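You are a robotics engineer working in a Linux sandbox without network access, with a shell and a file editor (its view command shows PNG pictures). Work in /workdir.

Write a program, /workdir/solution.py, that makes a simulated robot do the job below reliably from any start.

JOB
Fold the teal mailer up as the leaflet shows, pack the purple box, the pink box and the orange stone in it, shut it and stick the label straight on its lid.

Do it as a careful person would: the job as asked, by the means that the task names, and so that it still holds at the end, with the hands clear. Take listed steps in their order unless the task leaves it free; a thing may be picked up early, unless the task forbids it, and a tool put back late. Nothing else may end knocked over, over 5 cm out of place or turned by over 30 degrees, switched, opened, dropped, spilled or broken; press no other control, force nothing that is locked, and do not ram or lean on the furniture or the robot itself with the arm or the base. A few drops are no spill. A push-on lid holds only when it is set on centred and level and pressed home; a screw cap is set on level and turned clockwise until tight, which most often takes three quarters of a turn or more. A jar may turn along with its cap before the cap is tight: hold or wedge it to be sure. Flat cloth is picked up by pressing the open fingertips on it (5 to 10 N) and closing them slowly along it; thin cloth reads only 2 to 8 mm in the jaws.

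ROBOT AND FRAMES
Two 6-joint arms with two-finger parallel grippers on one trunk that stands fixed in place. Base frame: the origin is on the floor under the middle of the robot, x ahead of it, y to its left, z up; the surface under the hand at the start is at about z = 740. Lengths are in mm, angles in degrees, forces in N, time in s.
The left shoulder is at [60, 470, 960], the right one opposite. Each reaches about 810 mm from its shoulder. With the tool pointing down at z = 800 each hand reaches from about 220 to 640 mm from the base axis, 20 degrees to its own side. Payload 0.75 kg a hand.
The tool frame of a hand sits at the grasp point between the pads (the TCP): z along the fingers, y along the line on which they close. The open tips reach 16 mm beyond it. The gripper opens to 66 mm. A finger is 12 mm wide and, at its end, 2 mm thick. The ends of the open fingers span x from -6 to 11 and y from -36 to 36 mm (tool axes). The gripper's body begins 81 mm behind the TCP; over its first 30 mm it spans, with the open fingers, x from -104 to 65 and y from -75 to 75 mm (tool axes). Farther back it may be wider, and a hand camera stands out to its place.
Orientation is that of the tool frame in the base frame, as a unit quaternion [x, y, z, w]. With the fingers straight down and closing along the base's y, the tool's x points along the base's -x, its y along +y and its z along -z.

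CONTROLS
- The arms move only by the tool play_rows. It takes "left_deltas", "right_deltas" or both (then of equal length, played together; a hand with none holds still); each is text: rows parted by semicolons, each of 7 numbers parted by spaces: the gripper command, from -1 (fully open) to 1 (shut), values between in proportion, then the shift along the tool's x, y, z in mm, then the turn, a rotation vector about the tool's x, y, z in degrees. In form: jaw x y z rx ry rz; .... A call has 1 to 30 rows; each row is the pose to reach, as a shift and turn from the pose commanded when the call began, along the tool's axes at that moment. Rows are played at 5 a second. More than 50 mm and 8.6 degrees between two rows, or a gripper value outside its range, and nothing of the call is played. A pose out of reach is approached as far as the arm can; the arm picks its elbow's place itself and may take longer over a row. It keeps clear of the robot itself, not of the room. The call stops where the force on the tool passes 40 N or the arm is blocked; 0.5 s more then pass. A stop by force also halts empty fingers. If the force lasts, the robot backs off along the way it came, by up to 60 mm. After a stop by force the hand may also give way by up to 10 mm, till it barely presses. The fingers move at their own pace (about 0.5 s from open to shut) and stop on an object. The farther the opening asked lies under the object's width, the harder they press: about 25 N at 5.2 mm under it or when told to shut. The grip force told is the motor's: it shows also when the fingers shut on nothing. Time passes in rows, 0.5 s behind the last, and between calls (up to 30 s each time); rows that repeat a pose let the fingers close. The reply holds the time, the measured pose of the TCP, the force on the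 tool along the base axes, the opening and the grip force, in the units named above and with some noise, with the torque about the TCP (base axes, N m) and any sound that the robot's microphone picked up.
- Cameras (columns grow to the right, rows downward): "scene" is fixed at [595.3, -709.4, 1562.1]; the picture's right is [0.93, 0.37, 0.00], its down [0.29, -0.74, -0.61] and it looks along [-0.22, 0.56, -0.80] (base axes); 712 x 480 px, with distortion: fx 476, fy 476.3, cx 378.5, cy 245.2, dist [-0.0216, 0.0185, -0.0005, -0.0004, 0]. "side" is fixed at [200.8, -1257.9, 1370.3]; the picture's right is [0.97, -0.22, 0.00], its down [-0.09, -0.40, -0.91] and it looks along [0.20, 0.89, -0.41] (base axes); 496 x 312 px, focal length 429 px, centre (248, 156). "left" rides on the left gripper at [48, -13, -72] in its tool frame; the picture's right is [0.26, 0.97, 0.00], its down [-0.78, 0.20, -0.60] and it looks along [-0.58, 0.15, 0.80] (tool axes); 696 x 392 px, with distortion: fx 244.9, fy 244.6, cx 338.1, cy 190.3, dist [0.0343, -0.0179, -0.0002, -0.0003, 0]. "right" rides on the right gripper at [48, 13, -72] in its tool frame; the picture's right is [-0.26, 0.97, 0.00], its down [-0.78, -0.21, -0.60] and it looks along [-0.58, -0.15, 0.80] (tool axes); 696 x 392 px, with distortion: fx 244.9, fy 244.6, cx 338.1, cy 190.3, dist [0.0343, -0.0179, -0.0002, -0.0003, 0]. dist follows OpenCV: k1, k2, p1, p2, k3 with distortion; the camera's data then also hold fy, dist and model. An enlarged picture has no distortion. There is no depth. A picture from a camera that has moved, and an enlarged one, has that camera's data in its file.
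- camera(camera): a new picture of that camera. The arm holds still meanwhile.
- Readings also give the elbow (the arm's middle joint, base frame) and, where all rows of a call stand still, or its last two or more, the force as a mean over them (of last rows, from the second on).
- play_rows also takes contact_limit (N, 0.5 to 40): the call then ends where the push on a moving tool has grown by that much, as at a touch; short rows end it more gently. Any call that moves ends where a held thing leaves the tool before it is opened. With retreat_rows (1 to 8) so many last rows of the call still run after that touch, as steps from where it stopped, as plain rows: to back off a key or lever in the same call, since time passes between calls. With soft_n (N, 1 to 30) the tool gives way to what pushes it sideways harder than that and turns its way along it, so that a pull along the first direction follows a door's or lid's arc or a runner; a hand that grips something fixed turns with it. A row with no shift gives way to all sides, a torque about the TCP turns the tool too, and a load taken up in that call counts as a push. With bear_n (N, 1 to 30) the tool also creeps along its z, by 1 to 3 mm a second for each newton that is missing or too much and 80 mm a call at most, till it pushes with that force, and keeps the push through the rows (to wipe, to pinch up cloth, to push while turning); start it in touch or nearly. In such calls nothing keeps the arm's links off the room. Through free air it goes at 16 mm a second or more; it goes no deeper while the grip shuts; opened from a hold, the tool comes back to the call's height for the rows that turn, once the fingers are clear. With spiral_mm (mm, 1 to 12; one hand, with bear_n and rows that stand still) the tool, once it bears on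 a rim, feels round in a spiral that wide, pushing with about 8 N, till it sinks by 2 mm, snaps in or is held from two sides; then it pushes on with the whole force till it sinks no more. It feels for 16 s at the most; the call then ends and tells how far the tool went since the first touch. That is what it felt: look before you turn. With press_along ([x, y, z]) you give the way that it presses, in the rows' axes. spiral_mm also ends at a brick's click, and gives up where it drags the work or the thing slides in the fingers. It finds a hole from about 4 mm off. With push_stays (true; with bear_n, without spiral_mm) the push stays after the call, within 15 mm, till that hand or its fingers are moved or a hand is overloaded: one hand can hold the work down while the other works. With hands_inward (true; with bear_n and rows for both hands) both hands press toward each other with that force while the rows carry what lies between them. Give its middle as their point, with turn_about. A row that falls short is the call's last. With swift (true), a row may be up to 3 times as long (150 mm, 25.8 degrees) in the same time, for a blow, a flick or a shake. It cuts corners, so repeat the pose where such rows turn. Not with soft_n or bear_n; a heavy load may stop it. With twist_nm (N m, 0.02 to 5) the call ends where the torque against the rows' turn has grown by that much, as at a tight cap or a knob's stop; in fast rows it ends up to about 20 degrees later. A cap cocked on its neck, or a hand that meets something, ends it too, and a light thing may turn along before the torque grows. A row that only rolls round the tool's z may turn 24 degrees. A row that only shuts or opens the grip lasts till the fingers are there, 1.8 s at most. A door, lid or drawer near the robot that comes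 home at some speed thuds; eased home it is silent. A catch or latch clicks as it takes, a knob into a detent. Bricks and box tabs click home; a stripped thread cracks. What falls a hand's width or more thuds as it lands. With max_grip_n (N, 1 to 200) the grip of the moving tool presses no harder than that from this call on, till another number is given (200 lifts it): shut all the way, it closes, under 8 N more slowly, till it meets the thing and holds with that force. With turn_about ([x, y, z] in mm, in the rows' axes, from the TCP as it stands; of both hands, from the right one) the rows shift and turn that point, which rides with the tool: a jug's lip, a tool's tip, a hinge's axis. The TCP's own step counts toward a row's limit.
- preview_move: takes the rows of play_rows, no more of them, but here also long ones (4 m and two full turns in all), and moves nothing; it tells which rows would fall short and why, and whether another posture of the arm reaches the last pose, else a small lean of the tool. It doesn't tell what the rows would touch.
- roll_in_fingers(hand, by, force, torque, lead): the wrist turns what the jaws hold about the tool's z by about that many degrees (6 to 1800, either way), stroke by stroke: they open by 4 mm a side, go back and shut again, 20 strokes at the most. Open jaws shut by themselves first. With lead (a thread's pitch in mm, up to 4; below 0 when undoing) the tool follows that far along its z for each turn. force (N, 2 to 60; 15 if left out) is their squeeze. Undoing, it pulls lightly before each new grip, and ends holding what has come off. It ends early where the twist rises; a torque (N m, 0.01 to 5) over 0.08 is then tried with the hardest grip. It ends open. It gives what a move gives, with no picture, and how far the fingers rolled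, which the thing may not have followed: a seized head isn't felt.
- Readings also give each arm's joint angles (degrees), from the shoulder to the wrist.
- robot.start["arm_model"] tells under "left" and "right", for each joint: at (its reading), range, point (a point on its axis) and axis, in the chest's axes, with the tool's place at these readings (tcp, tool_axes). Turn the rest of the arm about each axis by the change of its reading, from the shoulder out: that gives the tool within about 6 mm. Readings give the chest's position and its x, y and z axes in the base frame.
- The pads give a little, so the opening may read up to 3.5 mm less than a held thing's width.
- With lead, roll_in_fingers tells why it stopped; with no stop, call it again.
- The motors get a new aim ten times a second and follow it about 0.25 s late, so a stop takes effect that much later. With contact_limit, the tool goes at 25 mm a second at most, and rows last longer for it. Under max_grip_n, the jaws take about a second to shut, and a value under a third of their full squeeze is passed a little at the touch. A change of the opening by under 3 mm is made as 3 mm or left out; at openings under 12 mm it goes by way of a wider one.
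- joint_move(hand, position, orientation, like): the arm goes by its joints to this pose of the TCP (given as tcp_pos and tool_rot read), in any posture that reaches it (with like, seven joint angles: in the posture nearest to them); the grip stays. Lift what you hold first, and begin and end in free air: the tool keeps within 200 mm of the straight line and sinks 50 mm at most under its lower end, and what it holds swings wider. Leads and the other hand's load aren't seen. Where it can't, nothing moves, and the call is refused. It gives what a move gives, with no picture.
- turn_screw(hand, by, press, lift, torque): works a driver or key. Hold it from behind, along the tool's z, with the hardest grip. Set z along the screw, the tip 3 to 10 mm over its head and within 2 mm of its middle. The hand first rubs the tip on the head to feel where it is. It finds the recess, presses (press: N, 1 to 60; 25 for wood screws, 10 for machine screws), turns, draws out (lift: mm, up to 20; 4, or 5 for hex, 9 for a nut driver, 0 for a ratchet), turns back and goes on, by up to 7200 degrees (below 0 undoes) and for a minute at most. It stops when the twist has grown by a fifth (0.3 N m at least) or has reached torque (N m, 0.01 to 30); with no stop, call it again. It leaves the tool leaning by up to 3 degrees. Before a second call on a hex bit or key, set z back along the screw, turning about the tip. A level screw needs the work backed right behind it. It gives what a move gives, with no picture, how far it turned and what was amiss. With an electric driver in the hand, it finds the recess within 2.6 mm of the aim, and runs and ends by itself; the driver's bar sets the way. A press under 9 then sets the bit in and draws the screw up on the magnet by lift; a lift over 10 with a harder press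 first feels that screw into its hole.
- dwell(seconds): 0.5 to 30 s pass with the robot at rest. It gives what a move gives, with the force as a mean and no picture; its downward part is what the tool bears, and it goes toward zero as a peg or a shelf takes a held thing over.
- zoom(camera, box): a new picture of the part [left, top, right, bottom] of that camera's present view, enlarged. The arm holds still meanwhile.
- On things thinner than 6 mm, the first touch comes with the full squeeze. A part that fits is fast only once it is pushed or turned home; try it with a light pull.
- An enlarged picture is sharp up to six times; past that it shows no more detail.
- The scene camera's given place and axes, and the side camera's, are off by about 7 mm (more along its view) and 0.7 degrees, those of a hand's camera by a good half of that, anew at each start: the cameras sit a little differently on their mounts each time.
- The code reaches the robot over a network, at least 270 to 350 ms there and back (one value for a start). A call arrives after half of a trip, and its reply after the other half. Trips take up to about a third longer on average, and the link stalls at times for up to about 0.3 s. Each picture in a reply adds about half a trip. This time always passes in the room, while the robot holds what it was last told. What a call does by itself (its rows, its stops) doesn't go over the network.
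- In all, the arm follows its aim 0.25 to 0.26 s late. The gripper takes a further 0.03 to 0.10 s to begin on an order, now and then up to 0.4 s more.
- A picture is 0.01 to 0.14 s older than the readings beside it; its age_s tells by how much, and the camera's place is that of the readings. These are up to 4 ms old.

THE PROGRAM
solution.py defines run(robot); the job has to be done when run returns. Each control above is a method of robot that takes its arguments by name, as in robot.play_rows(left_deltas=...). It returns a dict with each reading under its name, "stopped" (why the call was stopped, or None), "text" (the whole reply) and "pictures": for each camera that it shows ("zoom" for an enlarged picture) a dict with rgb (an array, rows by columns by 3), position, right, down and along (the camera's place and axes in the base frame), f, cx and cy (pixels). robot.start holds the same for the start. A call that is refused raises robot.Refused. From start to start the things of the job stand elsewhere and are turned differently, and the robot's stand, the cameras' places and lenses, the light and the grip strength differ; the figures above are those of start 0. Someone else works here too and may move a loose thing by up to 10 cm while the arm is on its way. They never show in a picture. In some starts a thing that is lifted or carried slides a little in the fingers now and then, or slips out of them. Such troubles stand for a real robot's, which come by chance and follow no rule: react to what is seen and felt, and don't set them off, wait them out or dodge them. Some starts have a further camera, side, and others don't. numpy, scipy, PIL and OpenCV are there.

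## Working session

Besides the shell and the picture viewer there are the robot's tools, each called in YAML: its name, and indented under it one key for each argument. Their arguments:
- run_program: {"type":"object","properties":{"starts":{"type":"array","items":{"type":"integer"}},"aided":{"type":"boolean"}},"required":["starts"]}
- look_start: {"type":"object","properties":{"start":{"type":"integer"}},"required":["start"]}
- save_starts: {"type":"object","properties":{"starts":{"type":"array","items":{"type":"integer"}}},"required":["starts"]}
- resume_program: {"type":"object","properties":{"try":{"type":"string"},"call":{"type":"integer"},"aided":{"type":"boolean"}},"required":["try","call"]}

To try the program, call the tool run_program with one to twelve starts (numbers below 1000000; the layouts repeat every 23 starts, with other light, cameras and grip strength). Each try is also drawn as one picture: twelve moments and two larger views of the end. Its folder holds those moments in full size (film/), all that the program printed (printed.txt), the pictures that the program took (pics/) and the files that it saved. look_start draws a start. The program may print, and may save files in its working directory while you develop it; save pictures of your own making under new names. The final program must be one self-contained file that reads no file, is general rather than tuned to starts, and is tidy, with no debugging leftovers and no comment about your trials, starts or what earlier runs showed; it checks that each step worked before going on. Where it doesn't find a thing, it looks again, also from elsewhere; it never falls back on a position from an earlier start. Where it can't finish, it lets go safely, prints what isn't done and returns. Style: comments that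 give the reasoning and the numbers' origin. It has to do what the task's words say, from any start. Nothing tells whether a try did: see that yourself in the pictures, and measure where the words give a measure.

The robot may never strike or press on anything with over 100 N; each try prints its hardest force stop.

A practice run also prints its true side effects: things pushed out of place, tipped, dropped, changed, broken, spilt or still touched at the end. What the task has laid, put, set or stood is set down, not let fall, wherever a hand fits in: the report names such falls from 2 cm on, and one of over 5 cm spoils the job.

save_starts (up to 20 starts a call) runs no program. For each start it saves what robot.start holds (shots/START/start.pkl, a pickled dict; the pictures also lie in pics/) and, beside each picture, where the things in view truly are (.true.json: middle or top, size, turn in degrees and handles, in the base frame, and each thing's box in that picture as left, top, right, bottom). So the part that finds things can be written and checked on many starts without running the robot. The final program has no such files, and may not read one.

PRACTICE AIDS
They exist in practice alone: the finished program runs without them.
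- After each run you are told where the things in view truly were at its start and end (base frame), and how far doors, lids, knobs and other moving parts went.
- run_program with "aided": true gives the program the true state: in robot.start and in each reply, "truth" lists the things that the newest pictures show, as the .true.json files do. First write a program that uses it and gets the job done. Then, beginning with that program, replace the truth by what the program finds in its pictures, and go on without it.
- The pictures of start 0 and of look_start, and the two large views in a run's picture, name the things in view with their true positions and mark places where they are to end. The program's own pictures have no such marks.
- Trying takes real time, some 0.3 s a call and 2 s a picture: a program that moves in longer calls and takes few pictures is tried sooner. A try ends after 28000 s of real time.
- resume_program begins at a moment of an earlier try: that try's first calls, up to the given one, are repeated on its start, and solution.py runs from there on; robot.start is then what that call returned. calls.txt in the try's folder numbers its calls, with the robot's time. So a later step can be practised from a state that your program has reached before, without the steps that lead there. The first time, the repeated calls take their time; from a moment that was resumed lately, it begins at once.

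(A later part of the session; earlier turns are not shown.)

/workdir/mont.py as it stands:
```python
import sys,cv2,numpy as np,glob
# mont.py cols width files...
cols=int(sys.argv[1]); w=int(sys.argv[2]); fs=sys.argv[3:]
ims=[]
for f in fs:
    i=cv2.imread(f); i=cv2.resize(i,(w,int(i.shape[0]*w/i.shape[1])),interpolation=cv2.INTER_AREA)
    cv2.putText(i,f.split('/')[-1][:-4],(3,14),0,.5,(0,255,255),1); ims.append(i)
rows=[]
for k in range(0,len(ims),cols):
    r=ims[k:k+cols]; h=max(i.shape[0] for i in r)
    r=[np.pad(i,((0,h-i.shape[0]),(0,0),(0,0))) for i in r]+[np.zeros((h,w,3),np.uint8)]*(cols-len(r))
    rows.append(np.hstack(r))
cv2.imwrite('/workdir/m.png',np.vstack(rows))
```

```bash
cd /workdir && cat src/g_carry.py; grep -n "purple box" src/b_*.py; cat src/z_dev.py | sed -n 1,207p
```

```text
# ---------------------------------------------------------------- holding and moving the mailer

TAG_OF = {"left": "L", "right": "R"}
PIVOT = vec(0, 55, 0)        # the middle of the flat blank


def carried(station, name, before, after):
    """The station of a hand that holds this panel, once the mailer has moved or folded."""
    (R, t), (Q, u) = before.frames()[name], after.frames()[name]
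    return u + Q @ R.T @ (station[0] - t), Q @ R.T @ station[1], SHUT


def pinch_ways(mailer, name):
    """Ways to take an upright panel from above, 18 mm under its top edge, with the pads in its plane."""
    Q = mailer.frames()[name][0]
    normal, down = Q[:, 2], -Q @ PANELS[name][2]
    spots = [(x, -92) for x in (-60, -28, 28, 60)] if name == "front" else [(TAGS[name[-1]] * 122, 80)]
    for spot, slant, roll in itertools.product(spots, (0, -15, 15, -30, 30), (0, 180)):
        station = (mailer.on(name, *spot), turned(normal * slant) @ tool_axes(down, normal) @ about_z(roll), jaw_for(40))
        yield abs(slant) / 8, [backed(station, 55), station]


def wall_ways(mailer, tag):
    """Ways to take a finished side wall from above."""
    s = TAGS[tag]
    for along, slant, roll in itertools.product((-10, -25), (16, 8, 24), (0, 180)):
        station = (mailer.at(s * 90, along, 36), leaning(s * mailer.axes[:, 0], 0, s * slant, roll), jaw_for(40))
        yield abs(slant - 16) / 4 + abs(along) / 10, [backed(station, 55), station]


def handles(mailer):
    """What the mailer can be pulled along by: the panels that the hand touches there, and the ways to take hold."""
    if mailer.angles["lid"] > 45:
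        return []
    walls = [(side_panels(tag), wall_ways(mailer, tag)) for tag in mailer.locked()]
    return walls or [([name], pinch_ways(mailer, name)) for name in ("front", "back ear L", "back ear R") if mailer.angles[name] > 55]


def routes(start, goal):
    """Ways to slide the mailer, shortest first: straight, or by way of a spot where it turns. Yields the mailer at every 15 mm."""
    first, last, turn = start.at(*PIVOT)[:2], goal.at(*PIVOT)[:2], wrap(goal.yaw - start.yaw)
    found = []
    for swing in (turn, turn - 360 * np.sign(turn)):
        found.append([(*first, 0), (*last, swing)])
        for x, y, early, late in itertools.product(range(380, 540, 30), range(-120, 300, 30), (0, 0.3), (1, 0.7)):
            found.append([(*first, 0), (x, y, early * swing), (x, y, late * swing), (*last, swing)])

    def lengths(corners):
        return np.linalg.norm(np.diff(corners, axis=0) * (1, 1, 3), axis=1)      # a degree moves the blank's rim by some 3 mm

    for corners in sorted(found, key=lambda corners: lengths(corners).sum()):
        marks = np.r_[0, np.cumsum(lengths(corners) + 1e-6)]
        places = np.column_stack([np.interp(np.linspace(0, marks[-1], int(marks[-1] / 15) + 2), marks, c) for c in np.transpose(corners)])
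        yield [start.copy(x=x - dx, y=y - dy, yaw=start.yaw + swing) for x, y, swing in places for dx, dy, _ in [about_z(start.yaw + swing) @ PIVOT]]


class Mover(Porter):
    def take_hold(self, side, above, station, thickest=6):
        """Pinch card. One layer reads about 2 mm in the jaws, a finished side wall 9."""
        self.travel(side, above)
        self.go(side, [station], step=15, settle=True)
        self.go(side, [station[:2] + (SHUT,)] * 4, max_grip_n=200)
        if not 1.0 < self.arms[side].opening < thickest:
            raise Trouble(f"the {side} hand has not got hold of the card")

    def bear_down(self, side, force):
        """The arms give 4 mm for each newton sideways, so a hand holds the mailer by pressing it on the table."""
        arm = self.arms[side]
        self.go(side, [arm.pushing(arm.tip() + (arm.jaw,), -force * UP)], step=5, free=False)

    def let_go(self, side, distance=55, opening=40):
        station = self.arms[side].tip() + (SHUT,)
        self.go(side, [station] + [backed(station, 0, jaw_for(opening))] * 2 + [backed(station, distance, jaw_for(opening))], step=20)

    def press(self, side, stations, force=-15 * UP):
        above, station = stations
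        self.travel(side, above)
        self.go(side, [raised(station, 8)])
        self.go(side, [station, self.arms[side].pushing(station, force)], step=4, free=False)

    def lift_off(self, side):
        tip, R = self.arms[side].tip()
        self.go(side, [(tip, R), (tip + UP * 80, R)], free=False)

    def leeway(self, mailer):
        """How far the mailer stays from what must not be moved, and from tipping off the table."""
        points = card_points(mailer)
        fixed = [thing.solid.distance(points).min() for name, thing in self.things.items() if name not in GOODS]
        return min(plate_distance(points), self.on_table(mailer.at(0, 30, 0)) - 50, *fixed)

    def free_routes(self, goal):
        ends = min(self.leeway(self.mailer), self.leeway(goal)) - 3
        for wanted in (min(25, ends), min(10, ends)):
            for route in routes(self.mailer, goal):
                if all(self.leeway(mailer) > wanted for mailer in some(route, 7) + route):
                    yield route

    def plan_leg(self, side, route):
        """The hold with which this hand gets the mailer farthest along the route."""
        start, ways = route[0], []
        for touched, holds in handles(start):
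            for cost, (above, grip) in self.rank(side, holds, self.around(side, [*touched, *GOODS], others=[]), 20):
                path = [(mailer.at(*start.local(grip[0])), about_z(mailer.yaw - start.yaw) @ grip[1], SHUT) for mailer in route[1:]]
                ways += [(cost + 8 * (len(path) - end) + 30 * (end < len(path)), [above, grip] + path[:end]) for end in range(1, len(path) + 1)]
        cost, stations = self.best(side, ways, self.around(side, [*PANELS, *GOODS], others=[]))
        return cost, side, stations

    def plan_carry(self, goal):
        """A route that the hands can cover between them, with a step to spare at each change, and its first leg."""
        for route in itertools.islice(self.free_routes(goal), 0, 200, 7):       # neighbours in that order are much alike
            legs, rest = [], route
            while len(legs) < 4:
                legs.append(cheapest(self.plan_leg(side, rest) for side in SIDES)[1:])
                steps = len(legs[-1][1] or ()) - 2
                if steps == len(rest) - 1:
                    return route, *legs[0]
                if steps < 3:
                    break
                rest = rest[steps - 1:]
        raise Trouble("the hands find no way to move the mailer")

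    def carry(self, goal):
        """Slide the mailer to the goal, changing hands as often as the wrists need."""
        for _ in range(6):
            route, side, stations = self.plan_carry(goal)
            self.clear(np.vstack([card_points(mailer) for mailer in route]))
            above, grip, *path = stations
            self.approach(side, stations)
            self.take_hold(side, above, grip, 12)
            self.go(side, [raised(station[:2], 6) for station in [grip] + path] + path[-1:], step=15, turn=5, free=False)
            self.mailer = route[len(path)]
            self.let_go(side)
            self.locate()
            if np.hypot(goal.x - self.mailer.x, goal.y - self.mailer.y) + 3 * abs(wrap(goal.yaw - self.mailer.yaw)) < 20:
                return
        raise Trouble("the mailer does not get to where it is wanted")

    def better_place(self, plan, cost):
        """A place where the plan costs so much less than here that the move is worth it, or None."""
        places = []
        for x, y, yaw in itertools.product((355, 380, 405, 430, 455), range(-90, 240, 30), (-78, -90, -102)):
            place = self.mailer.copy(x=x, y=y, yaw=yaw)
            leeway = self.leeway(place)
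            if leeway > 10 and self.on_table(card_points(place, ["floor"])) > 5:
                # Off the middle, the farther arm reaches best when the lid is turned a little its way.
                places.append((abs(x - WORKPLACE.x) / 5 + abs(y - WORKPLACE.y) / 12 + abs(yaw + 90 + y / 15) / 1.2 + max(0, 60 - leeway) / 3, place))
        found = []
        for prior, place in sorted(places, key=lambda p: p[0]):
            total = prior + plan(place)[0]
            if np.isfinite(total):
                found.append((total, place))
            if len(found) >= 8:
                break
        total, place = cheapest(found)[:2]
        return place if total + 15 < cost else None

    def staged(self, plan, purpose, easy=1000):
        """A plan's outcome, less its cost. Unless it is easy where the mailer lies, the mailer is first slid to a better place."""
        found = plan(self.mailer)
        for _ in range(2):       # it may arrive so far off that the plan is still poor
            goal = self.better_place(plan, found[0]) if found[0] > easy and handles(self.mailer) else None
            if not goal:
                break
            self.carry(goal)
            found = plan(self.mailer)
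        if np.isinf(found[0]):
            raise Trouble(f"the hands have no room to {purpose}")
        return found[1:]
src/b_things.py:5:GOODS = {"orange stone": (83, 53, 18), "pink box": (78, 40, 16), "purple box": (118, 28, 16)}
src/b_things.py:6:HUES = {"orange stone": (0.36, -0.36), "pink box": (0.46, 0.20), "purple box": (0.21, 0.42)}     # log of red and blue over green


# ---------------------------------------------------------------- development only
import pickle, os, sys, time, traceback
np.set_printoptions(precision=1, suppress=True, linewidth=220)
LOG = open('log.txt', 'a', buffering=1)
def log(*a): print(*a, file=LOG)
TN={'floor':'teal mailer','front':'front wall','back':'back wall','lid':'lid','flap':'tuck flap'}
for t,w in (('L','left'),('R','right')):
    TN.update({f'front ear {t}':f'{w} front ear',f'back ear {t}':f'{w} back ear',f'outer {t}':f'{w} outer wall',f'top {t}':f'{w} wall top',f'inner {t}':f'{w} inner wall',f'wing {t}':f'{w} lid wing'})
SHORT={k:''.join(w[0] for w in k.split()) if ' ' in k else k[:2] for k in TN}; SHORT['floor']='TIP'
WATCH=set(); TRACE=set(); PREVIEW=set()
def hook(cls,name):
    def deco(f):
        old=getattr(cls,name) if isinstance(cls,type) else globals()[name]
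        new=lambda *a,**k: f(old,*a,**k)
        if isinstance(cls,type): setattr(cls,name,new)
        else: globals()[name]=new
    return deco
@hook(Rig,'call')
def _(old,J,name,**k):
    if name=='play_rows' and PREVIEW&{f.name for f in traceback.extract_stack()}:
        p=J.robot.preview_move(**{a:b for a,b in k.items() if 'deltas' in a}); J.n+=1; log('  preview',J.n,p['text'][:400])
    r=old(J,name,**k); J.n=getattr(J,'n',0)+1
    if 'out of reach' in r['text']: log('  reach:',r['text'][:300],{s:(a.q.round(),a.q_aim.round()) for s,a in J.arms.items()})
    if r.get('stopped') or r.get('heard') or 'out of reach' in r['text']: log('  !',J.n,r.get('stopped'),r.get('heard'),'reach'*('out of reach' in r['text']))
    if 'truth' in r:
        J.truth=getattr(J,'truth',{})
        for t in r['truth']: J.truth[t['name'].replace('teal mailer ','')]=dict(t,n=J.n)
    return r
def keep(v): return dict({k:getattr(v,k) for k in ('p','R','f','centre','dist','readings')},png=cv2.imencode('.png',v.rgb)[1],white=getattr(v,'white',1.0))
@hook(View,'balance')
def _(old,v,w): v.white=w; old(v,w)
def dump(J,tag,**k):
    if 'DRY' in globals(): return
    os.makedirs('v',exist_ok=True); pickle.dump(dict(_pack(k),truth=getattr(J,'truth',None),n=J.n),open(f'v/{J.n:04d}_{tag}.pkl','wb'))
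def _pack(v):
    if isinstance(v,View): return keep(v)
    if type(v).__name__ in globals() and isinstance(globals()[type(v).__name__],type) and type(v).__module__==_pack.__module__: return ('__obj',type(v).__name__,_pack(v.__dict__))
    if isinstance(v,dict): return {k:_pack(x) for k,x in v.items()}
    if type(v) in (list,tuple): return type(v)(_pack(x) for x in v)
    return v
def START0(): return dict(pickle.load(open('/workdir/shots/22/start.pkl','rb')))
def _unpack(v):
    if type(v) is tuple and len(v)==3 and isinstance(v[0],str) and v[0]=='__obj':
        o=globals()[v[1]].__new__(globals()[v[1]]); o.__dict__.update(_unpack(v[2])); getattr(o,'angles',{}).setdefault('floor',0.0); return o
    if isinstance(v,dict) and 'png' in v:
        w=View(dict(rgb=cv2.imdecode(v['png'],1),position=v['p'],right=v['R'][:,0],down=v['R'][:,1],along=v['R'][:,2],f=v['f'][0],fy=v['f'][1],cx=v['centre'][0]+.5,cy=v['centre'][1]+.5,dist=v['dist']),v['white']); w.readings=v['readings']; w.fingers=w.readings and finger_mask(Arm(w.readings[0],START0()),w); return w
    if isinstance(v,dict): return {k:_unpack(x) for k,x in v.items()}
    if type(v) in (list,tuple): return type(v)(_unpack(x) for x in v)
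    return v
def save(J,name):
    pickle.dump(_pack({k:v for k,v in J.__dict__.items() if k not in ('robot','reply')}),open(f'ck_{name}.pkl','wb'))
def restore(robot,path):
    J=Job(robot); fresh=J.arms; J.__dict__.update(_unpack(pickle.load(open('/workdir/runs/'+path,'rb'))))
    for s,a in J.arms.items(): a.__dict__.update({k:v for k,v in fresh[s].__dict__.items() if k not in a.__dict__})
    return J
def pose(m): return f'({m.x:.0f},{m.y:.0f},{m.yaw:.0f})'
def shape(J):
    T=getattr(J,'truth',{}); out=[]
    for k,a in J.mailer.angles.items():
        t=T.get(TN[k]); t=t.get('now',t.get('tilt')) if t and t['n']>=J.n-6 else None
        if abs(a-J.__dict__.setdefault('told',{}).get(k,0))>3 or (t is not None and abs(t-a)>4): out.append(f"{SHORT[k]}{a:.0f}"+(f"/{t:.0f}" if t is not None else '')); J.told[k]=a
    return ' '.join(out)
def off(J):
    t=getattr(J,'truth',{}).get('teal mailer')
    return f"e({J.mailer.x-t['centre'][0]:.1f},{J.mailer.y-t['centre'][1]:.1f},{wrap(J.mailer.yaw-t['yaw']):.1f})" if t else ''
def snap(J,tag='',centre=None,size=200):
    if 'DRY' in globals(): return
    if not hasattr(J,'scene0'): w=View(J.call('camera',camera='scene')['pictures']['scene']); J.scene0=(w.p,w.R,w.f,w.centre)
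    p,R,f,c=J.scene0; q=((J.mailer.at(0,20,50) if centre is None else centre)-p)@R; u=q[:2]/q[2]*f+c; h=size*f[0]/q[2]
    reply=J.reply; r=J.call('zoom',camera='scene',box=[int(v) for v in (max(0,u[0]-h),max(0,u[1]-h*.7),min(712,u[0]+h),min(480,u[1]+h*.7))]); J.reply=reply
    os.makedirs('s',exist_ok=True); cv2.imwrite(f's/{J.n:04d}_{tag}.png',np.asarray(r['pictures']['zoom']['rgb'])[...,::-1])
def note(J,side,tag):
    a=J.arms[side]; t,R=a.tip(); m=J.mailer
    A,B=sorted((m.local(t+s*R[:,1]*a.opening/2) for s in (1,-1)),key=lambda p:-np.hypot(*p[:2]))
    log('   ',J.n,tag,side[0],'A',A,'B',B,'lag',m.axes.T@(t-a.aim()[0]),'F',(m.axes.T@a.force).round(),'o',a.opening,J.reply.get(side+'_gripper_force'))
SPLIT=set()
def true_tray(J):
    t=getattr(J,'truth',{}).get('teal mailer')
    return f"tray{J.mailer.local(vec(*t['centre'])).round()}{wrap(t['yaw']-J.mailer.yaw):.1f}" if t and t['n']==J.n else ''
@hook(Rig,'go')
def _(old,J,side,stations,*a,**k):
    fr=sys._getframe(2); name=fr.f_code.co_name; tag=f'{name}{fr.f_lineno-fr.f_code.co_firstlineno}'
    for part in [[s] for s in stations] if tag in SPLIT else [stations]:
        try: old(J,side,part,*a,**k)
        finally:
            if name in WATCH or name in TRACE: note(J,side,tag)
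        if name in WATCH: snap(J,tag); T=getattr(J,"truth",{}); log("        ",true_tray(J),*[f"{SHORT[k]}{T[v]['now']:.0f}" for k,v in TN.items() if v in T and T[v]['n']==J.n and abs(T[v].get('now',0))>3])
FITS=[]; PLAYS=[]
@hook(Rig,'play')
def _(old,J,side,path,settle=False,from_reading=False,free=True,**k):
    a=J.arms[side]; rec=dict(side=side,free=free,fr=from_reading,q0=a.q.copy(),aim0=a.q_aim.copy(),cmd0=a.q_command.copy(),path=np.array([p[0] for p in path]),extra=a.extra_lead.copy(),load=bool(J.load))
    old(J,side,path,False,from_reading,free,**k)
    if 'DRY' not in globals():
        PLAYS.append(dict(rec,n=J.n,q=a.q.copy(),aim=a.q_aim.copy(),cmd=a.q_command.copy(),lag=a.tip()[0]-a.aim()[0],force=a.force,settle=settle,error=a.error.copy(),way=a.way.copy()))
        if len(PLAYS)%10==0: pickle.dump(PLAYS,open('plays.pkl','wb'))
    if settle and np.linalg.norm(a.tip()[0]-a.aim()[0])>1.2: J.play(side,path[-1:],from_reading=True)
@hook(None,'fit_mailer')
def _(old,m,views,loose,*a):
    r=old(m,views,loose,*a)
    if loose: FITS.append((m,views,r[2]['good'],r[2]['share']))
    return r
@hook(Surveyor,'locate')
def _(old,J,*creases,**k):
    FITS.clear(); before=J.mailer
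    try: old(J,*creases,**k)
    finally:
        if FITS:
            log('   ',J.n,'loc',pose(J.mailer),f'd{np.hypot(before.x-J.mailer.x,before.y-J.mailer.y):.0f}',off(J),' '.join(f'{g}:{s:.2f}' for _,_,g,s in FITS if s>=max(f[3] for f in FITS)-1e-9 or (g,s)==FITS[0][2:]),shape(J))
            dump(J,'loc',before=before,after=J.mailer,views=FITS[0][1],creases=creases)
@hook(Surveyor,'take_stock')
def _(old,J,views):
    r=old(J,views); T=getattr(J,'truth',{}); dump(J,'stock',views=views,mailer=J.mailer)
    log('   ',J.n,'stock',pose(J.mailer),off(J),np.array(J.table).ravel().round(),r,*[f"{n[:4]}{(t.middle-T[n]['centre'])[:2].round()}" if n in T else f'{n[:4]}{t.middle[:2].round()}' for n,t in J.things.items() if n!='feeder']); return r
@hook(Porter,'recognise')
def _(old,J,view,name):
    before=J.things[name]; r=old(J,view,name); t=getattr(J,'truth',{}).get(name); th=J.things[name]; dump(J,'rec',view=view,name=name,before=before)
    if 'DRY' not in globals(): log('   ',J.n,'rec',name,r and round(r),t and ((th.middle-t['centre']).round(1),round(wrap(th.yaw-t['yaw']-90*('stone' in name),180),1)))
    return r
@hook(Porter,'shift')
def _(old,J,name,berth): log('   ',J.n,'shift',name,J.things[name].middle[:2].round(),'->',berth.middle[:2].round()); old(J,name,berth)
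@hook(Porter,'shove')
def _(old,J,name): log('   ',J.n,'shove',name); old(J,name)
@hook(Mover,'carry')
def _(old,J,goal): log('   ',J.n,'carry',pose(J.mailer),'->',pose(goal)); old(J,goal)
@hook(Mover,'take_hold')
def _(old,J,side,*a):
    try: old(J,side,*a)
    finally:
        if 'take_hold' in TRACE or sys._getframe(2).f_code.co_name=='carry': log('   ',J.n,'hold',side,J.mailer.local(J.arms[side].tip()[0]).round(),J.arms[side].opening)
@hook(Mover,'staged')
def _(old,J,plan,purpose,*a):
    costs=[]
    def p(m):
        r=plan(m)
        if m is J.mailer: costs.append(f'{r[0]:.0f}'+(r[1][0] if len(r)>1 and isinstance(r[1],str) else ''))
        return r
    try: return old(J,p,purpose,*a)
    finally: log('   ',J.n,'plan',purpose,*costs)
@hook(None,'find_stuck_label')
def _(old,view,m):
    th,sc=old(view,m); t=getattr(JOB,'truth',{}).get('label'); log('   ',JOB.n,'stuck',m.local(th.middle),round(wrap(th.yaw-m.yaw),1),round(sc,2),pose(m),true_tray(JOB),t and (m.local(vec(*t['centre'])).round(),round(wrap(t['yaw']-m.yaw),1))); dump(JOB,'stuck',views=[view],mailer=m); return th,sc
@hook(Labeller,'spot_label')
def _(old,J):
    before=J.things['label']; old(J); t=getattr(J,'truth',{}).get('label'); th=J.things['label']
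    log('   ',J.n,'label',(th.middle-before.middle).round(),t and ((th.middle-t['centre']).round(1),round(wrap(th.yaw-t['yaw']),1)))
@hook(Job,'withdraw')
def _(old,J):
    e=sys.exc_info()[1]
    if e:
        log('  TROUBLE',J.n,e,[f.name for f in traceback.extract_tb(e.__traceback__) if f.name not in ('_','<lambda>','attempt')]); snap(J,'trouble'); J.troubles=getattr(J,'troubles',0)+1
        if J.troubles>=MOST: raise Enough
    old(J)
class Enough(Exception): pass
MOST=99
def dev(robot,start=None,until=99,most=99,watch='',trace=''):
    """start: 'NNN_startN/K' resumes at step K"""
    global JOB,MOST; MOST=most; WATCH.update(watch.split()); TRACE.update(trace.split())
    first=int(start.split('/')[1]) if start else 0
    J=JOB=restore(robot,start.replace('/','/ck_')+'.pkl') if start else Job(robot); J.n=getattr(J,'n',0); J.troubles=0
    if start and 'DRY' not in globals():
        for s,a in J.arms.items(): a.take(robot.start)
    try:
        for k,step in list(enumerate(J.steps()))[first:until]:
            save(J,k); log(f'STEP {k} @{J.n} {step[0]} t={J.reply.get("t",0):.0f} cpu={time.process_time():.0f}')
            if not J.attempt(*step): log('GAVE UP'); return J
        save(J,k+1); log(f'END {k+1} @{J.n}'); J.withdraw()
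    except Enough: pass
    except Exception as e: log('CRASH Error',repr(e),[f'{f.name}:{f.lineno}' for f in traceback.extract_tb(e.__traceback__)][-7:],traceback.extract_tb(e.__traceback__)[-1].line)
    return J
@hook(Folder,'brace')
def _(old,J,side,*a): old(J,side,*a); J.holder=side; save(J,'r'); log(f'BRACED @{J.n} {side}')
@hook(Folder,'bend_back')
def _(old,J): old(J); save(J,'b'); log(f'BENT @{J.n}')
def pick(robot,*paths):
    """the checkpoint that matches robot.start"""
    global JOB
    def miss(p):
        J=restore(robot,p); return sum(np.linalg.norm(a.tcp-robot.start[s+'_tcp_pos']) for s,a in J.arms.items())
    import glob
    paths=[q[len('/workdir/runs/'):] for p in paths for q in glob.glob('/workdir/runs/'+p)]
    p=min(paths,key=miss); log('picked',p,round(miss(p),1)); J=JOB=restore(robot,p); J.path=p
    for s,a in J.arms.items(): a.take(robot.start)
    return J
def rejoin(robot,path):
    """a checkpoint from an earlier moment, with the arms as they stand now (in free air)"""
    global JOB
    J=JOB=restore(robot,path)
    for s,a in J.arms.items():
        a.take(robot.start); a.q_aim,a.q_command=a.q.copy(),a.q+a.lead(a.q,np.zeros(6)); a.command=a.chain(a.q_command)[:2]; a.jaw=jaw_for(a.opening); J.anchor(s)
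    return J
def told(J):
    snap(J,'t'); T=J.truth; log(*[f"{SHORT[k]}{T[v]['now']:.0f}" for k,v in TN.items() if v in T and T[v]['n']==J.n and abs(T[v].get('now',0))>3])
@hook(Porter,'slid')
def _(old,J,side,name,thing,take):
    r=old(J,side,name,thing,take); t=getattr(J,'truth',{}).get(name); tip,R=J.arms[side].tip()
    log('   ',J.n,'slid',name,round(r@take[1].T@thing.axes[:,0],1),'slant',round(np.degrees(np.arccos(-R[2,2]))),'o',J.arms[side].opening); return r
@hook(Closer,'well_packed')
def _(old,J,name):
    T=getattr(J,'truth',{}); t,m=T.get(name),T.get('teal mailer')
    if t and m: log('   ',J.n,'lies',name,'true',Mailer(*m['centre'][:2],m['yaw']).local(t['centre']).round(),'seen',J.mailer.local(J.things[name].middle).round())
    return old(J,name)
@hook(None,'find_fallen')
def _(old,views,name,near,m):
    th=old(views,name,near,m); t=getattr(JOB,'truth',{}).get(name); dump(JOB,'fallen',views=views,name=name,near=near,mailer=m)
    log('   ',JOB.n,'fallen',name,m.local(th.middle).round(),'long',(m.axes.T@th.axes[:,0]*100).round(),'up',(m.axes.T@th.axes[:,2]*100).round(),'err',t and (th.middle-t['centre']).round()); return th
```

```bash
cd /workdir && cat src/a_base.py
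```

```text
"""Fold the teal mailer, pack the three goods in it, shut it and stick the label on its lid.

The arms are soft, and their readings are some degrees off. So the program first calibrates both arms on the flat
blank, and from then on works in true fingertip poses and looks with the hand cameras alone.

Card springs back by almost half of a bend. Each crease is therefore bent beforehand, while there is room, so far
that its panel stays where it is needed. Then one hand holds both walls upright while the other rolls a side.

Every step lists many ways of holding the hands and takes the one that the arms reach best, clear of all else; if none
is good, the mailer is first slid to a better place. Every step is checked in pictures or by the jaws' opening, and
tried again from a fresh look if it has not worked.

Lengths are in mm, angles in degrees, forces in N.
"""
import itertools
import re
from functools import partial

import cv2
import numpy as np
from scipy.optimize import differential_evolution, least_squares
from scipy.spatial import ConvexHull
from scipy.spatial.transform import Rotation

TABLE = 740.0
SIDES = ("left", "right")
UP = np.array([0.0, 0.0, 1.0])
SHUT, OPEN = 1.0, -1.0


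class Trouble(Exception):
    """A step has not worked."""


# ---------------------------------------------------------------- geometry

def vec(*v):
    return np.array(v, float)


def unit(v):
    v = np.asarray(v, float)
    return v / (np.linalg.norm(v) + 1e-12)


def cross(a, b):
    return np.array([a[1] * b[2] - a[2] * b[1], a[2] * b[0] - a[0] * b[2], a[0] * b[1] - a[1] * b[0]])


def sind(a):
    return np.sin(np.radians(a))


def cosd(a):
    return np.cos(np.radians(a))


def wrap(a, period=360.0):
    return (a + period / 2) % period - period / 2


def turned(v):
    """Rotation matrix of a rotation vector in degrees."""
    return cv2.Rodrigues(np.radians(np.asarray(v, float)))[0]


def turn_of(R):
    """Rotation vector, in degrees, of a rotation matrix."""
    return Rotation.from_matrix(R).as_rotvec(degrees=True)


def about_z(a):
    return turned([0, 0, a])


def nearest_rotation(M):
    u, _, v = np.linalg.svd(M)
    return u @ v


def tool_axes(z, y):
    """Tool orientation with the fingers along z that close as nearly along y as they can."""
    z = unit(z)
    y = unit(np.asarray(y, float) - z * np.dot(y, z))
    return np.column_stack([cross(y, z), y, z])


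def jaw_for(opening):
    return float(np.clip(1 - opening / 33.0, -1, 1))


# ---------------------------------------------------------------- arms

TIP = vec(2.3, 0, 16)            # the middle of the fingertips' ends in the tool frame
JOINTS = [0, 1, 3, 4, 5, 6]      # of the seven angles that are read, the third is a dummy

# What lies between the motors' readings and the true hand, and how large it may be (one sigma):
# joint zeros, play taken up by the load, play taken up by the last motion, the arm's foot
# (shift, turn), and the camera's seat on the hand (shift, turn).
ZERO, LOAD_PLAY, MOVE_PLAY, FOOT, SEAT = slice(0, 6), slice(6, 12), slice(12, 18), slice(18, 24), slice(24, 30)
ERROR_SIGMA = vec(1.5, 1.5, 1.5, 2.5, 3, 3, 0.01, 0.01, 0.01, 0.4, 0.4, 0.4, 0.3, 0.1, 0.1, 0.2, 0.2, 0.2,
                  10, 10, 10, 0.3, 0.3, 0.5, 4, 4, 4, 0.4, 0.4, 0.4)


# How hard each joint pushes per radian that it is held off its command (N m), from the force readings.
STIFFNESS = vec(60, 270, 260, 20, 70, 20)
# A joint comes to rest this many degrees off its command: SAG for each N m of the arm's weight on it, and
# FRICTION, with 0.06 more for each N m, against its last motion. Fitted to readings after free moves.
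SAG = vec(0, 0.134, 0.135, 0.7, 0.4, 0)
FRICTION = vec(0.11, 0.3, 0.25, 0.13, 0.22, 0.17)


def other_side(side):
    return SIDES[side == "left"]


class Arm:
    """One arm's kinematics, its calibration, and what was last commanded and read."""

    def __init__(self, side, start):
        self.side = side
        self.sign = 1 if side == "left" else -1
        model = start["arm_model"][side]
        chest = np.array(start["chest position"], float)
        self.home = np.array(model["at"], float)[JOINTS]
        self.points = np.array(model["point"], float)[JOINTS] + chest
        self.axes = np.array([unit(a) for a in np.array(model["axis"], float)[JOINTS]])
        self.limits = np.array(model["range"], float)[JOINTS] + [3, -3]
        self.home_tcp = np.array(model["tcp"], float) + chest
        self.home_axes = nearest_rotation(np.array(model["tool_axes"], float).T)
        self.error = np.zeros(30)
        self.way = np.zeros(6)                   # the direction in which each joint last moved
        self.extra_lead = np.zeros((2, 6))       # learnt on top of sag and friction, moving down and moving up
        self.stops = []                          # postures in which the arm was stopped short, to be shunned
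        self.q = self.home.copy()
        self.take(start)
        self.command = (self.tcp, self.tcp_axes)
        self.q_command = self.q.copy()
        self.q_aim = self.q.copy()
        self.jaw = jaw_for(self.opening)
        self.lens = vec(48.2, -12.8 * self.sign, -72.3)      # the hand camera in the tool frame
        self.lens_axes = nearest_rotation(np.array([[0.2564, -0.7758, -0.5765], [0.9665, 0.2058, 0.153], [0, -0.5965, 0.8026]]))
        if side == "right":
            self.lens_axes = np.diag([1, -1, 1]) @ self.lens_axes @ np.diag([-1, 1, 1])

    def chain(self, q):
        """TCP, tool axes, and each joint's point and axis."""
        R, t = np.eye(3), np.zeros(3)
        points, axes = np.empty((6, 3)), np.empty((6, 3))
        for i in range(6):
            points[i], axes[i] = R @ self.points[i] + t, R @ self.axes[i]
            R = R @ turned(self.axes[i] * (q[i] - self.home[i]))
            t = points[i] - R @ self.points[i]
        return R @ self.home_tcp + t, R @ self.home_axes, points, axes

    def load_signs(self, q):
        """Which way the hand's weight pushes each joint (a soft sign of its torque)."""
        tcp, R, points, axes = self.chain(q)
        centre = tcp - 110 * R[:, 2] - 10 * R[:, 0]
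        return np.tanh((np.cross(centre - points, -UP) * axes).sum(1) / 12)

    def lead(self, q, way):
        """How far the command has to lie beyond the joint angles q, for joints that move this way."""
        tcp, R, points, axes = self.chain(q)
        # Upper arm, forearm and hand: the last joint that carries each, its weight in N, and its middle.
        parts = ((1, 8, (points[1] + points[2]) / 2), (2, 8, (points[2] + points[4]) / 2), (5, 10, tcp - R @ vec(10, 0, 110)))
        torque = sum((np.cross(middle - points, -UP) * axes).sum(1) * weight / 1000 * (np.arange(6) <= last) for last, weight, middle in parts)
        return way * (FRICTION + 0.06 * np.abs(torque)) - SAG * torque + np.where(way > 0, self.extra_lead[1], self.extra_lead[0])

    def true_pose(self, q, error=None, way=None, load=None):
        e = self.error if error is None else error
        way = self.way if way is None else way
        load = self.load_signs(q) if load is None else load
        tcp, R = self.chain(q + e[ZERO] + e[LOAD_PLAY] * load - e[MOVE_PLAY] * way)[:2]
        foot = turned(e[FOOT][3:])
        return self.points[0] + foot @ (tcp - self.points[0]) + e[FOOT][:3], foot @ R

    def solve(self, tcp, R, q):
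        """Joint angles near q at which the readings would give this pose, and the miss in mm."""
        q = np.array(q, float)
        for _ in range(40):
            t, Q, points, axes = self.chain(q)
            miss = np.r_[tcp - t, 200 * cv2.Rodrigues(R @ Q.T)[0].ravel()]
            if np.abs(miss).max() < 0.05:
                break
            J = np.vstack([np.cross(axes, t - points).T, 200 * axes.T])
            step = np.degrees(np.linalg.solve(J.T @ J + 20 * np.eye(6), J.T @ miss))
            before, q = q, np.clip(q + step * min(1, 20 / np.abs(step).max()), *self.limits.T)
            if np.abs(q - before).max() < 0.002:
                break
        return q, float(np.linalg.norm(miss))

    def solve_true(self, tcp, R, q):
        """Readings near q at which the hand truly has this pose."""
        e = self.error
        foot = turned(e[FOOT][3:])
        tcp = self.points[0] + foot.T @ (tcp - e[FOOT][:3] - self.points[0])
        q, miss = self.solve(tcp, foot.T @ R, q + e[ZERO])
        return q - e[ZERO] - e[LOAD_PLAY] * self.load_signs(q), miss

    def take(self, reply):
        side = self.side
        self.tcp = np.array(reply[side + "_tcp_pos"], float)
        self.tcp_axes = Rotation.from_quat(reply[side + "_tool_rot"]).as_matrix()
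        self.force = np.array(reply[side + "_ft_force"], float)
        self.opening = float(reply[side + "_opening"])
        # The pose is read more finely than the joint angles are.
        q = self.solve(self.tcp, self.tcp_axes, np.array(reply[side + "_joint angles"], float)[JOINTS])[0]
        self.way = np.clip(self.way + (q - self.q) / 0.3 * (np.abs(q - self.q) > 0.06), -1, 1)
        self.q = q

    def camera_pose(self, q, error=None, way=None, load=None):
        seat = (self.error if error is None else error)[SEAT]
        tcp, R = self.true_pose(q, error, way, load)
        return tcp + R @ (self.lens + seat[:3]), R @ turned(seat[3:]) @ self.lens_axes

    def tip(self):
        """Where the point between the fingertips truly is, and the tool's axes."""
        tcp, R = self.true_pose(self.q)
        return tcp + R @ TIP, R

    def aim(self):
        """Where the fingertips were last sent."""
        tcp, R = self.true_pose(self.q_aim, way=np.zeros(6))
        return tcp + R @ TIP, R

    def posture(self, tip, R, q=None):
        return self.solve_true(tip - R @ TIP, R, self.q if q is None else q)

    def postures(self, stations):
        """Joint angles for many stations at once, in closed form, and the room (mm) left to the arm's limits.

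        The shoulder, elbow and wrist bend in one upright plane, and the wrist's three axes meet in a point."""
        tcp, R0, (_, shoulder, elbow, _, wrist, _), _ = self.chain(vec(0, 0, 90, 0, 0, 0))
        a, b = np.linalg.norm(elbow - shoulder), np.linalg.norm(wrist - elbow)
        crook = np.arctan2(*(elbow - shoulder)[::2])
        R = np.array([s[1] for s in stations])
        x, y, h = (np.array([s[0] for s in stations]) - R @ (TIP + R0.T @ (tcp - wrist)) - self.error[FOOT][:3] - shoulder).T
        span = np.sqrt(x * x + y * y + h * h)
        bend = np.arccos(np.clip((span ** 2 - a * a - b * b) / (2 * a * b), -1, 1))
        heading, upper = np.arctan2(y, x), np.arctan2(np.hypot(x, y), h) - np.arctan2(b * np.sin(bend), a + b * np.cos(bend))
        forearm = Rotation.from_euler("ZY", np.c_[heading, upper + bend - np.pi / 2])
        hand = (forearm.inv() * Rotation.from_matrix(R @ R0.T)).as_euler("XYX")
        mirror = vec(-self.sign, 1, 1, -self.sign, 1, -self.sign)
        q = np.degrees(np.c_[heading, upper - crook, bend + crook, hand]) * mirror - self.error[ZERO]
        # A degree at a joint counts as 3 mm. The wrist must stay bent, or its two rolling joints would spin.
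        room = 3 * np.minimum(np.minimum(q - self.limits[:, 0], self.limits[:, 1] - q)[:, [0, 1, 3, 4, 5]].min(1), q[:, 4] - 10)
        return q, np.minimum(room, np.minimum(a + b - 4 - span, span - 170))

    def pushing(self, station, force):
        """The station to aim at so that the tips, held back at this one, push with the force."""
        q = self.posture(*station[:2], self.q_aim)[0]
        tcp, R, points, axes = self.chain(q)
        bend = np.degrees(np.cross(axes, tcp + R @ TIP - points) @ force / 1000 / STIFFNESS)
        tcp, R = self.true_pose(np.clip(q + bend, *(self.limits + [3, -3]).T), way=np.zeros(6))
        return (tcp + R @ TIP, R) + tuple(station[2:])


class Rig:
    """The robot, moved in true fingertip poses."""

    def __init__(self, robot):
        self.robot = robot
        self.arms = {side: Arm(side, robot.start) for side in SIDES}
        self.reply = robot.start
        self.load = None         # what a hand is carrying, as a solid about its fingertips
        self.clicks = 0

    def call(self, name, **arguments):
        self.reply = getattr(self.robot, name)(**arguments)
        if "left_tcp_pos" in self.reply:
            for arm in self.arms.values():
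                arm.take(self.reply)
        self.clicks += str(self.reply.get("heard")).count("click")
        return self.reply

    def joint_path(self, arm, stations, step, turn, glide):
        """Joint angles and jaw, row by row, through stations (tip, axes[, jaw]) on straight lines.

        The jaw takes its new value as the hand sets out for a station, or glides to it on the way."""
        (tip, R), q, jaw, rows = arm.aim(), arm.q_aim, arm.jaw, []
        for station in stations:
            goal, Q = np.asarray(station[0], float), station[1]
            before, jaw = jaw, station[2] if len(station) > 2 else jaw
            swing, spread = turn_of(R.T @ Q), (jaw - before) * glide
            n = max(1, int(np.ceil(max(np.linalg.norm(goal - tip) / step, np.linalg.norm(swing) / turn, 33 * abs(spread) / step) - 0.01)))
            for f in np.arange(1, n + 1) / n:
                q, miss = arm.posture(tip + (goal - tip) * f, R @ turned(swing * f), q)
                if miss > 30:      # a little less is met only in drawing back, where it does no harm
                    raise Trouble(f"the {arm.side} hand cannot reach {np.round(goal)}")
                rows.append((q, jaw - spread * (1 - f)))
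            tip, R = goal, Q
        return rows

    def go(self, side, stations, step=30.0, turn=6.0, settle=False, glide=False, **options):
        """Lead a hand's fingertips through stations."""
        self.play(side, self.joint_path(self.arms[side], stations, step, turn, glide), settle, **options)

    def anchor(self, side):
        """Rows count from the last command, which no reading tells. In free air a move by the joints sets it anew."""
        arm = self.arms[side]
        tcp, R = arm.command
        like = np.zeros(7)
        like[JOINTS] = arm.q_command
        try:
            self.call("joint_move", hand=side, position=tcp.tolist(), orientation=Rotation.from_matrix(R).as_quat().tolist(), like=like.tolist())
        except self.robot.Refused:
            pass

    def play(self, side, path, settle=False, from_reading=False, free=True, **options):
        """Play a joint path, leading each joint by what its friction will cost. In free air that lead is learnt on."""
        arm, commands = self.arms[side], []
        last = arm.q - arm.error[MOVE_PLAY] * arm.way if from_reading else arm.q_aim
        lead, way, run = arm.q_command - last, np.zeros(6), np.zeros(6)
        for q, jaw in path:
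            change = q - last
            moving = np.abs(change) > 0.06
            run = np.where(moving, np.where(np.sign(change) == way, run, 0) + np.abs(change), run)
            way = np.where(moving, np.sign(change), way)
            last = np.where(moving, q, last)
            lead = np.where(moving, arm.lead(q, way) + arm.error[MOVE_PLAY] * way, lead)
            commands.append((q, last + lead, jaw))
        self.send(arm, commands, options)
        if free:
            way *= run > 1.5
            surprise = np.clip(arm.q_command - arm.q - arm.lead(arm.q, way), -0.5, 0.5)
            arm.extra_lead += 0.12 * surprise * np.array([way < 0, way > 0])
        if settle and np.linalg.norm(arm.tip()[0] - arm.aim()[0]) > 1.2:
            self.play(side, path[-1:], from_reading=True)

    @staticmethod
    def within_limits(arm, commands):
        """Rows as (aim, command, jaw, TCP, axes), split where a step would pass 50 mm or 8.6 degrees."""
        rows = [(arm.q_aim, arm.q_command, arm.jaw, *arm.command)]
        for aim, command, jaw in commands:
            old_aim, old, _, old_tcp, old_R = rows[-1]
            tcp, R = arm.chain(command)[:2]
            swing = turn_of(old_R.T @ R)
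            parts = int(np.ceil(max(1, np.linalg.norm(tcp - old_tcp) / 44, np.linalg.norm(swing) / 7.6)))
            rows += [(old_aim + f * (aim - old_aim), old + f * (command - old), jaw, old_tcp + f * (tcp - old_tcp), old_R @ turned(f * swing))
                     for f in np.arange(1, parts + 1) / parts]
        return rows[1:]

    def send(self, arm, commands, options):
        """Play rows of (aim, command, jaw), 30 at a call."""
        other = self.arms[other_side(arm.side)]
        resting = (other.q_aim, other.q_command, other.jaw)
        while commands:
            rows, (tcp, R) = self.within_limits(arm, commands), arm.command
            text = "; ".join(" ".join(f"{v:.3f}" for v in np.r_[jaw, R.T @ (p - tcp), turn_of(R.T @ Q)]) for _, _, jaw, p, Q in rows[:30])
            arm.q_aim, arm.q_command, arm.jaw, *arm.command = rows[:30][-1]
            reply = self.call("play_rows", **{arm.side + "_deltas": text}, **options)
            short = [each for each in self.arms.values() if reply["stopped"] or f"{each.side} hand out of reach" in reply["text"]]
            for each in short:
                # The robot has set its command back to where the tool was, and the arm has sagged from there.
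                each.q_aim, each.q_command = each.q.copy(), each.q + each.lead(each.q, np.zeros(6))
                each.command = each.chain(each.q_command)[:2]
                self.anchor(each.side)
            # Card that slides between half-open jaws counts as a lost load. That is no reason to stop.
            slipped = re.search(r"stopped in row (\d+)[^:]*: the held thing left", reply["text"])
            if short and (self.load or not slipped):
                arm.stops.append(arm.q)
                raise Trouble(f"the {arm.side} arm stopped short: {reply['stopped'] or 'out of reach'}")
            if slipped:
                self.send(other, [resting], {})
            commands = [row[:3] for row in rows[min(int(slipped[1]), len(rows) - 1) if slipped else 30:]]
```

```bash
cd /workdir && cat runs/152_start97/log.txt | cut -c1-220; ls runs/152_start97/s; grep -n "STEP 4" -A40 runs/151_start97/log.txt | cut -c1-200 | head -50
```

```text
STEP 4 @169 folding the front t=468 cpu=1
    169 carry (383,25,-91) -> (430,60,-90)
    175 hold left [-89.  80.  33.] 1.8
    181 loc (430,62,-90) d3 e(6.4,-1.5,0.9) 570:0.93 beL86/87
    181 plan fold the front infl 42r
    188 hoist_under3 l A [-92.   83.1  49.3] B [-90.2  83.1  49.4] lag [ 0.8 -0.6 -0.2] F [-5. -7.  0.] o 1.8 33.2
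         tray[ 0. -4. 23.]-0.9 beL85
    191 hoist_under4 r A [  12.1 -119.5    7.9] B [ 30.9 -72.1  39.6] lag [0.9 0.5 0.2] F [ 3. -2.  2.] o 60.1 0.0
         tray[ 0. -4. 23.]-0.9 beL85
    193 hoist_under5 r A [ 11.8 -91.9   6.9] B [ 30.6 -44.7  39. ] lag [ 0.6  0.5 -0.6] F [ 5. -3.  3.] o 60.1 0.1
         tray[ 0. -4. 23.]-0.9 beL85
    195 hoist_under6 l A [-93.9  81.2  34.3] B [-92.1  81.2  34.4] lag [-1.1  1.2  1. ] F [ 5.  9. -2.] o 1.8 32.8
         tray[ 0. -3. 13.]0.1 ba6 beL89
    199 press3 l A [-35.8  30.6  12.2] B [-35.8  30.6  12.2] lag [-0.8 -0.4  0.2] F [-3. -5.  2.] o 0.0 25.2
         tray[6. 5. 6.]1.1 beL87
    201 press4 l A [-35.8  29.8   3.2] B [-35.8  29.8   3.2] lag [ 9.7 20.7 27.7] F [ 5.  7. 23.] o 0.0 26.1
         tray[5. 4. 1.]1.1 beL87
    203 sweep5 r A [  9.6 -92.1   6.8] B [ 28.  -44.9  39.3] lag [ -9.3 -13.7  -2.3] F [-1. -4.  2.] o 60.2 1.0
         tray[5. 4. 1.]1.1 beL87
    205 sweep6 r A [48.8 40.9 63.2] B [29.4 -5.7 30.7] lag [ 0.7 -0.2 -0.3] F [ 5. -3.  3.] o 60.1 0.0
         tray[5. 4. 1.]1.1 beL87 beR90
    207 sweep10 r A [ 28.7 -63.3 101.6] B [ 48.4 -16.8 134.2] lag [ 1.4  0.2 -1.6] F [ 1.  1. -3.] o 60.1 0.0
         tray[5. 4. 1.]1.1 beL87 beR90
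    214 loc (439,56,-89) d11 e(5.2,-1.2,0.3) 589:0.96 
  TROUBLE 214 the front has not stayed up ['crease']
0190_hoist_under3.png
0192_hoist_under4.png
0194_hoist_under5.png
0196_hoist_under6.png
0200_press3.png
0202_press4.png
0204_sweep5.png
0206_sweep6.png
0208_sweep10.png
0215_trouble.png
27:STEP 4 @169 folding the front t=0 cpu=40
28-    169 carry (383,25,-91) -> (430,60,-90)
29-    175 hold left [-89.  80.  33.] 1.8
30-    181 loc (429,62,-90) d2 e(6.0,-0.8,0.8) 571:0.94 beL86/87
31-    181 plan fold the front infl 42r
32-    204 loc (440,56,-88) d12 e(5.7,-1.7,-0.1) 590:0.96 
33-  TROUBLE 204 the front has not stayed up ['crease']
34-    214 loc (441,57,-88) d1 e(6.7,-1.4,-0.0) 569:0.94 
35-    214 plan fold the front 39r
36-    237 loc (452,52,-86) d12 e(5.1,-1.8,0.7) 585:0.95 
37-  TROUBLE 237 the front has not stayed up ['crease']
38-    246 loc (453,52,-86) d1 e(6.2,-1.8,1.0) 574:0.94 
39-    246 plan fold the front 40r
40-    269 loc (466,47,-84) d14 e(5.0,-1.0,0.3) 590:0.95 
41-  TROUBLE 269 the front has not stayed up ['crease']
42-    278 loc (467,47,-84) d1 e(5.8,-1.3,0.4) 583:0.96 
43-    278 plan fold the front 46r
44-    300 loc (475,50,-82) d9 e(5.1,-1.6,0.6) 605:0.81 fr67/66
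45-STEP 5 @300 folding the front ear L t=0 cpu=59
46-    300 plan fold the front ear L 22l
47-    315 loc (476,51,-82) d1 e(5.7,-1.1,0.0) 632:0.84 feL90/90
48-STEP 6 @315 folding the front ear R t=0 cpu=61
49-    315 carry (476,51,-82) -> (380,150,-102)
50-    321 hold left [-92.  83.  34.] 1.8
51-    327 loc (377,151,-102) d3 e(5.1,-0.5,0.6) 704:0.93 
52-    327 plan fold the front ear R 63r 28r
53-    343 loc (378,152,-102) d2 e(5.2,-1.2,0.3) 705:0.91 feR87/89
54-STEP 7 @343 folding the outer L t=0 cpu=72
55-    343 plan fold the outer L 31l
56-    362 loc (380,150,-102) d2 e(4.9,-0.8,0.5) 674:0.93 670:0.93 oL36/36
57-STEP 8 @362 folding the outer R t=0 cpu=73
58-    362 plan fold the outer R 3r
59-    382 loc (379,147,-102) d3 e(4.6,-1.6,-0.1) 692:0.89 687:0.90 oR38/36
60-STEP 9 @382 fetching the goods t=0 cpu=75
61-STEP 10 @382 raising the walls and rolling the sides t=0 cpu=76
62-    382 plan bend the back wall 54l
63-    403 loc (380,147,-101) d1 e(5.6,-1.4,0.7) 592:0.87 593:0.87 ba32/31
64-BENT @403
65-    403 carry (380,147,-101) -> (380,90,-90)
66-    408 hold left [-90.  60.  44.] 1.8
67-    414 loc (376,89,-91) d4 e(6.1,-2.7,0.1) 524:0.85 
```

```bash
cd /workdir && sed -n 1,75p src/d_shape.py; cd runs/152_start97/s && python3 ../../../mont.py 2 900 0194_hoist_under5.png 0196_hoist_under6.png 0200_press3.png 0202_press4.png && mv m.png /workdir/m.png 2>/dev/null; ls -la /workdir/m.png
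```

```text
# ---------------------------------------------------------------- keeping the hands clear

class Solid:
    """A convex body, given as rings of four corners each."""

    def __init__(self, rings):
        rings = np.array(rings, float)
        self.planes = np.unique(ConvexHull(rings.reshape(-1, 3)).equations.round(4), axis=0)
        edges = [(r[k], r[k - 1]) for r in rings for k in range(4)] + [(a[k], b[k]) for a, b in zip(rings, rings[1:]) for k in range(4)]
        self.points = np.unique(np.vstack([np.linspace(a, b, int(np.linalg.norm(b - a) / 22) + 2) for a, b in edges]).round(2), axis=0)

    def distance(self, points):
        return (points @ self.planes[:, :3].T + self.planes[:, 3]).max(1)


def block(middle, axes, size):
    return Solid([[middle + axes @ (vec(a, b, c) * size / 2) for a, b in ((-1, -1), (1, -1), (1, 1), (-1, 1))] for c in (-1, 1)])


class Thing:
    """A block: its middle, the heading of its first side, its size, and its tilt about the robot's x and y."""

    def __init__(self, middle, yaw, size, tilt=(0, 0)):
        self.middle, self.yaw, self.size = np.array(middle, float), yaw, np.array(size, float)
        self.axes = turned((*tilt, 0)) @ about_z(yaw)
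        self.solid = block(self.middle, self.axes, self.size)

    def gap(self, points):
        """How near the points come, seen from above."""
        return (np.abs((points - self.middle) @ self.axes) - self.size / 2)[:, :2].max(1).min()


def hand_part(*sections):
    """From rectangular sections: depth behind the fingertips, x from, x to, y from, y to."""
    return Solid([[(x0, y0, -d), (x1, y0, -d), (x1, y1, -d), (x0, y1, -d)] for d, x0, x1, y0, y1 in sections])


# Measured on pictures of the gripper; the origin is the point between the fingertips' ends.
FINGER = hand_part((0, -4.8, 4.9, 0, 2.2), (30, -16, 14, 0, 14), (65, -28, 28, 0, 25), (90, -28, 28, 0, 25))
PALM = (hand_part((88, -32, 28, -75, 75), (125, -32, 28, -75, 75)),       # rail
        hand_part((125, -37, 33, -35, 35), (245, -37, 33, -35, 35)),      # motor and wrist
        hand_part((86, 28, 64, -26, 26), (122, 28, 64, -26, 26)),         # the camera in use
        hand_part((100, -114, -32, -26, 26), (165, -114, -32, -26, 26)))  # the stalk opposite
PALM_POINTS = np.vstack([part.points for part in PALM])


def hand_points(station):
    """Points on the palm and on the fingers of a hand at this station."""
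    tip, R, jaw = station
    finger = FINGER.points + (0, 16.5 * (1 - jaw), 0)
    return PALM_POINTS @ R.T + tip, np.vstack([finger, finger * (1, -1, 1)]) @ R.T + tip


def hand_distance(station, points, fingers=True):
    """How near the points come to the hand, or to its palm alone."""
    tip, R, jaw = station
    local = (points - tip) @ R
    local = local[(np.abs(local - (-25, 0, -120)) < (140, 125, 175)).all(1)]
    if not len(local):
        return 50.0
    parts = [part.distance(local).min() for part in PALM]
    if fingers:
        parts.append(FINGER.distance(np.c_[local[:, 0], np.abs(local[:, 1]) - 16.5 * (1 - jaw), local[:, 2]]).min())
    return min(parts)


def hands_apart(a, b):
    """The gap between two hands at these stations, less 4 mm as their shapes are only sampled."""
    return min(hand_distance(a, np.vstack(hand_points(b))), hand_distance(b, np.vstack(hand_points(a)))) - 4


def plate_distance(points):
    """The plate that carries the arms ends at x = 175 and is 833 high."""
-rw-r--r-- 1 agent agent 2609833 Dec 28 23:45 /workdir/m.png
```

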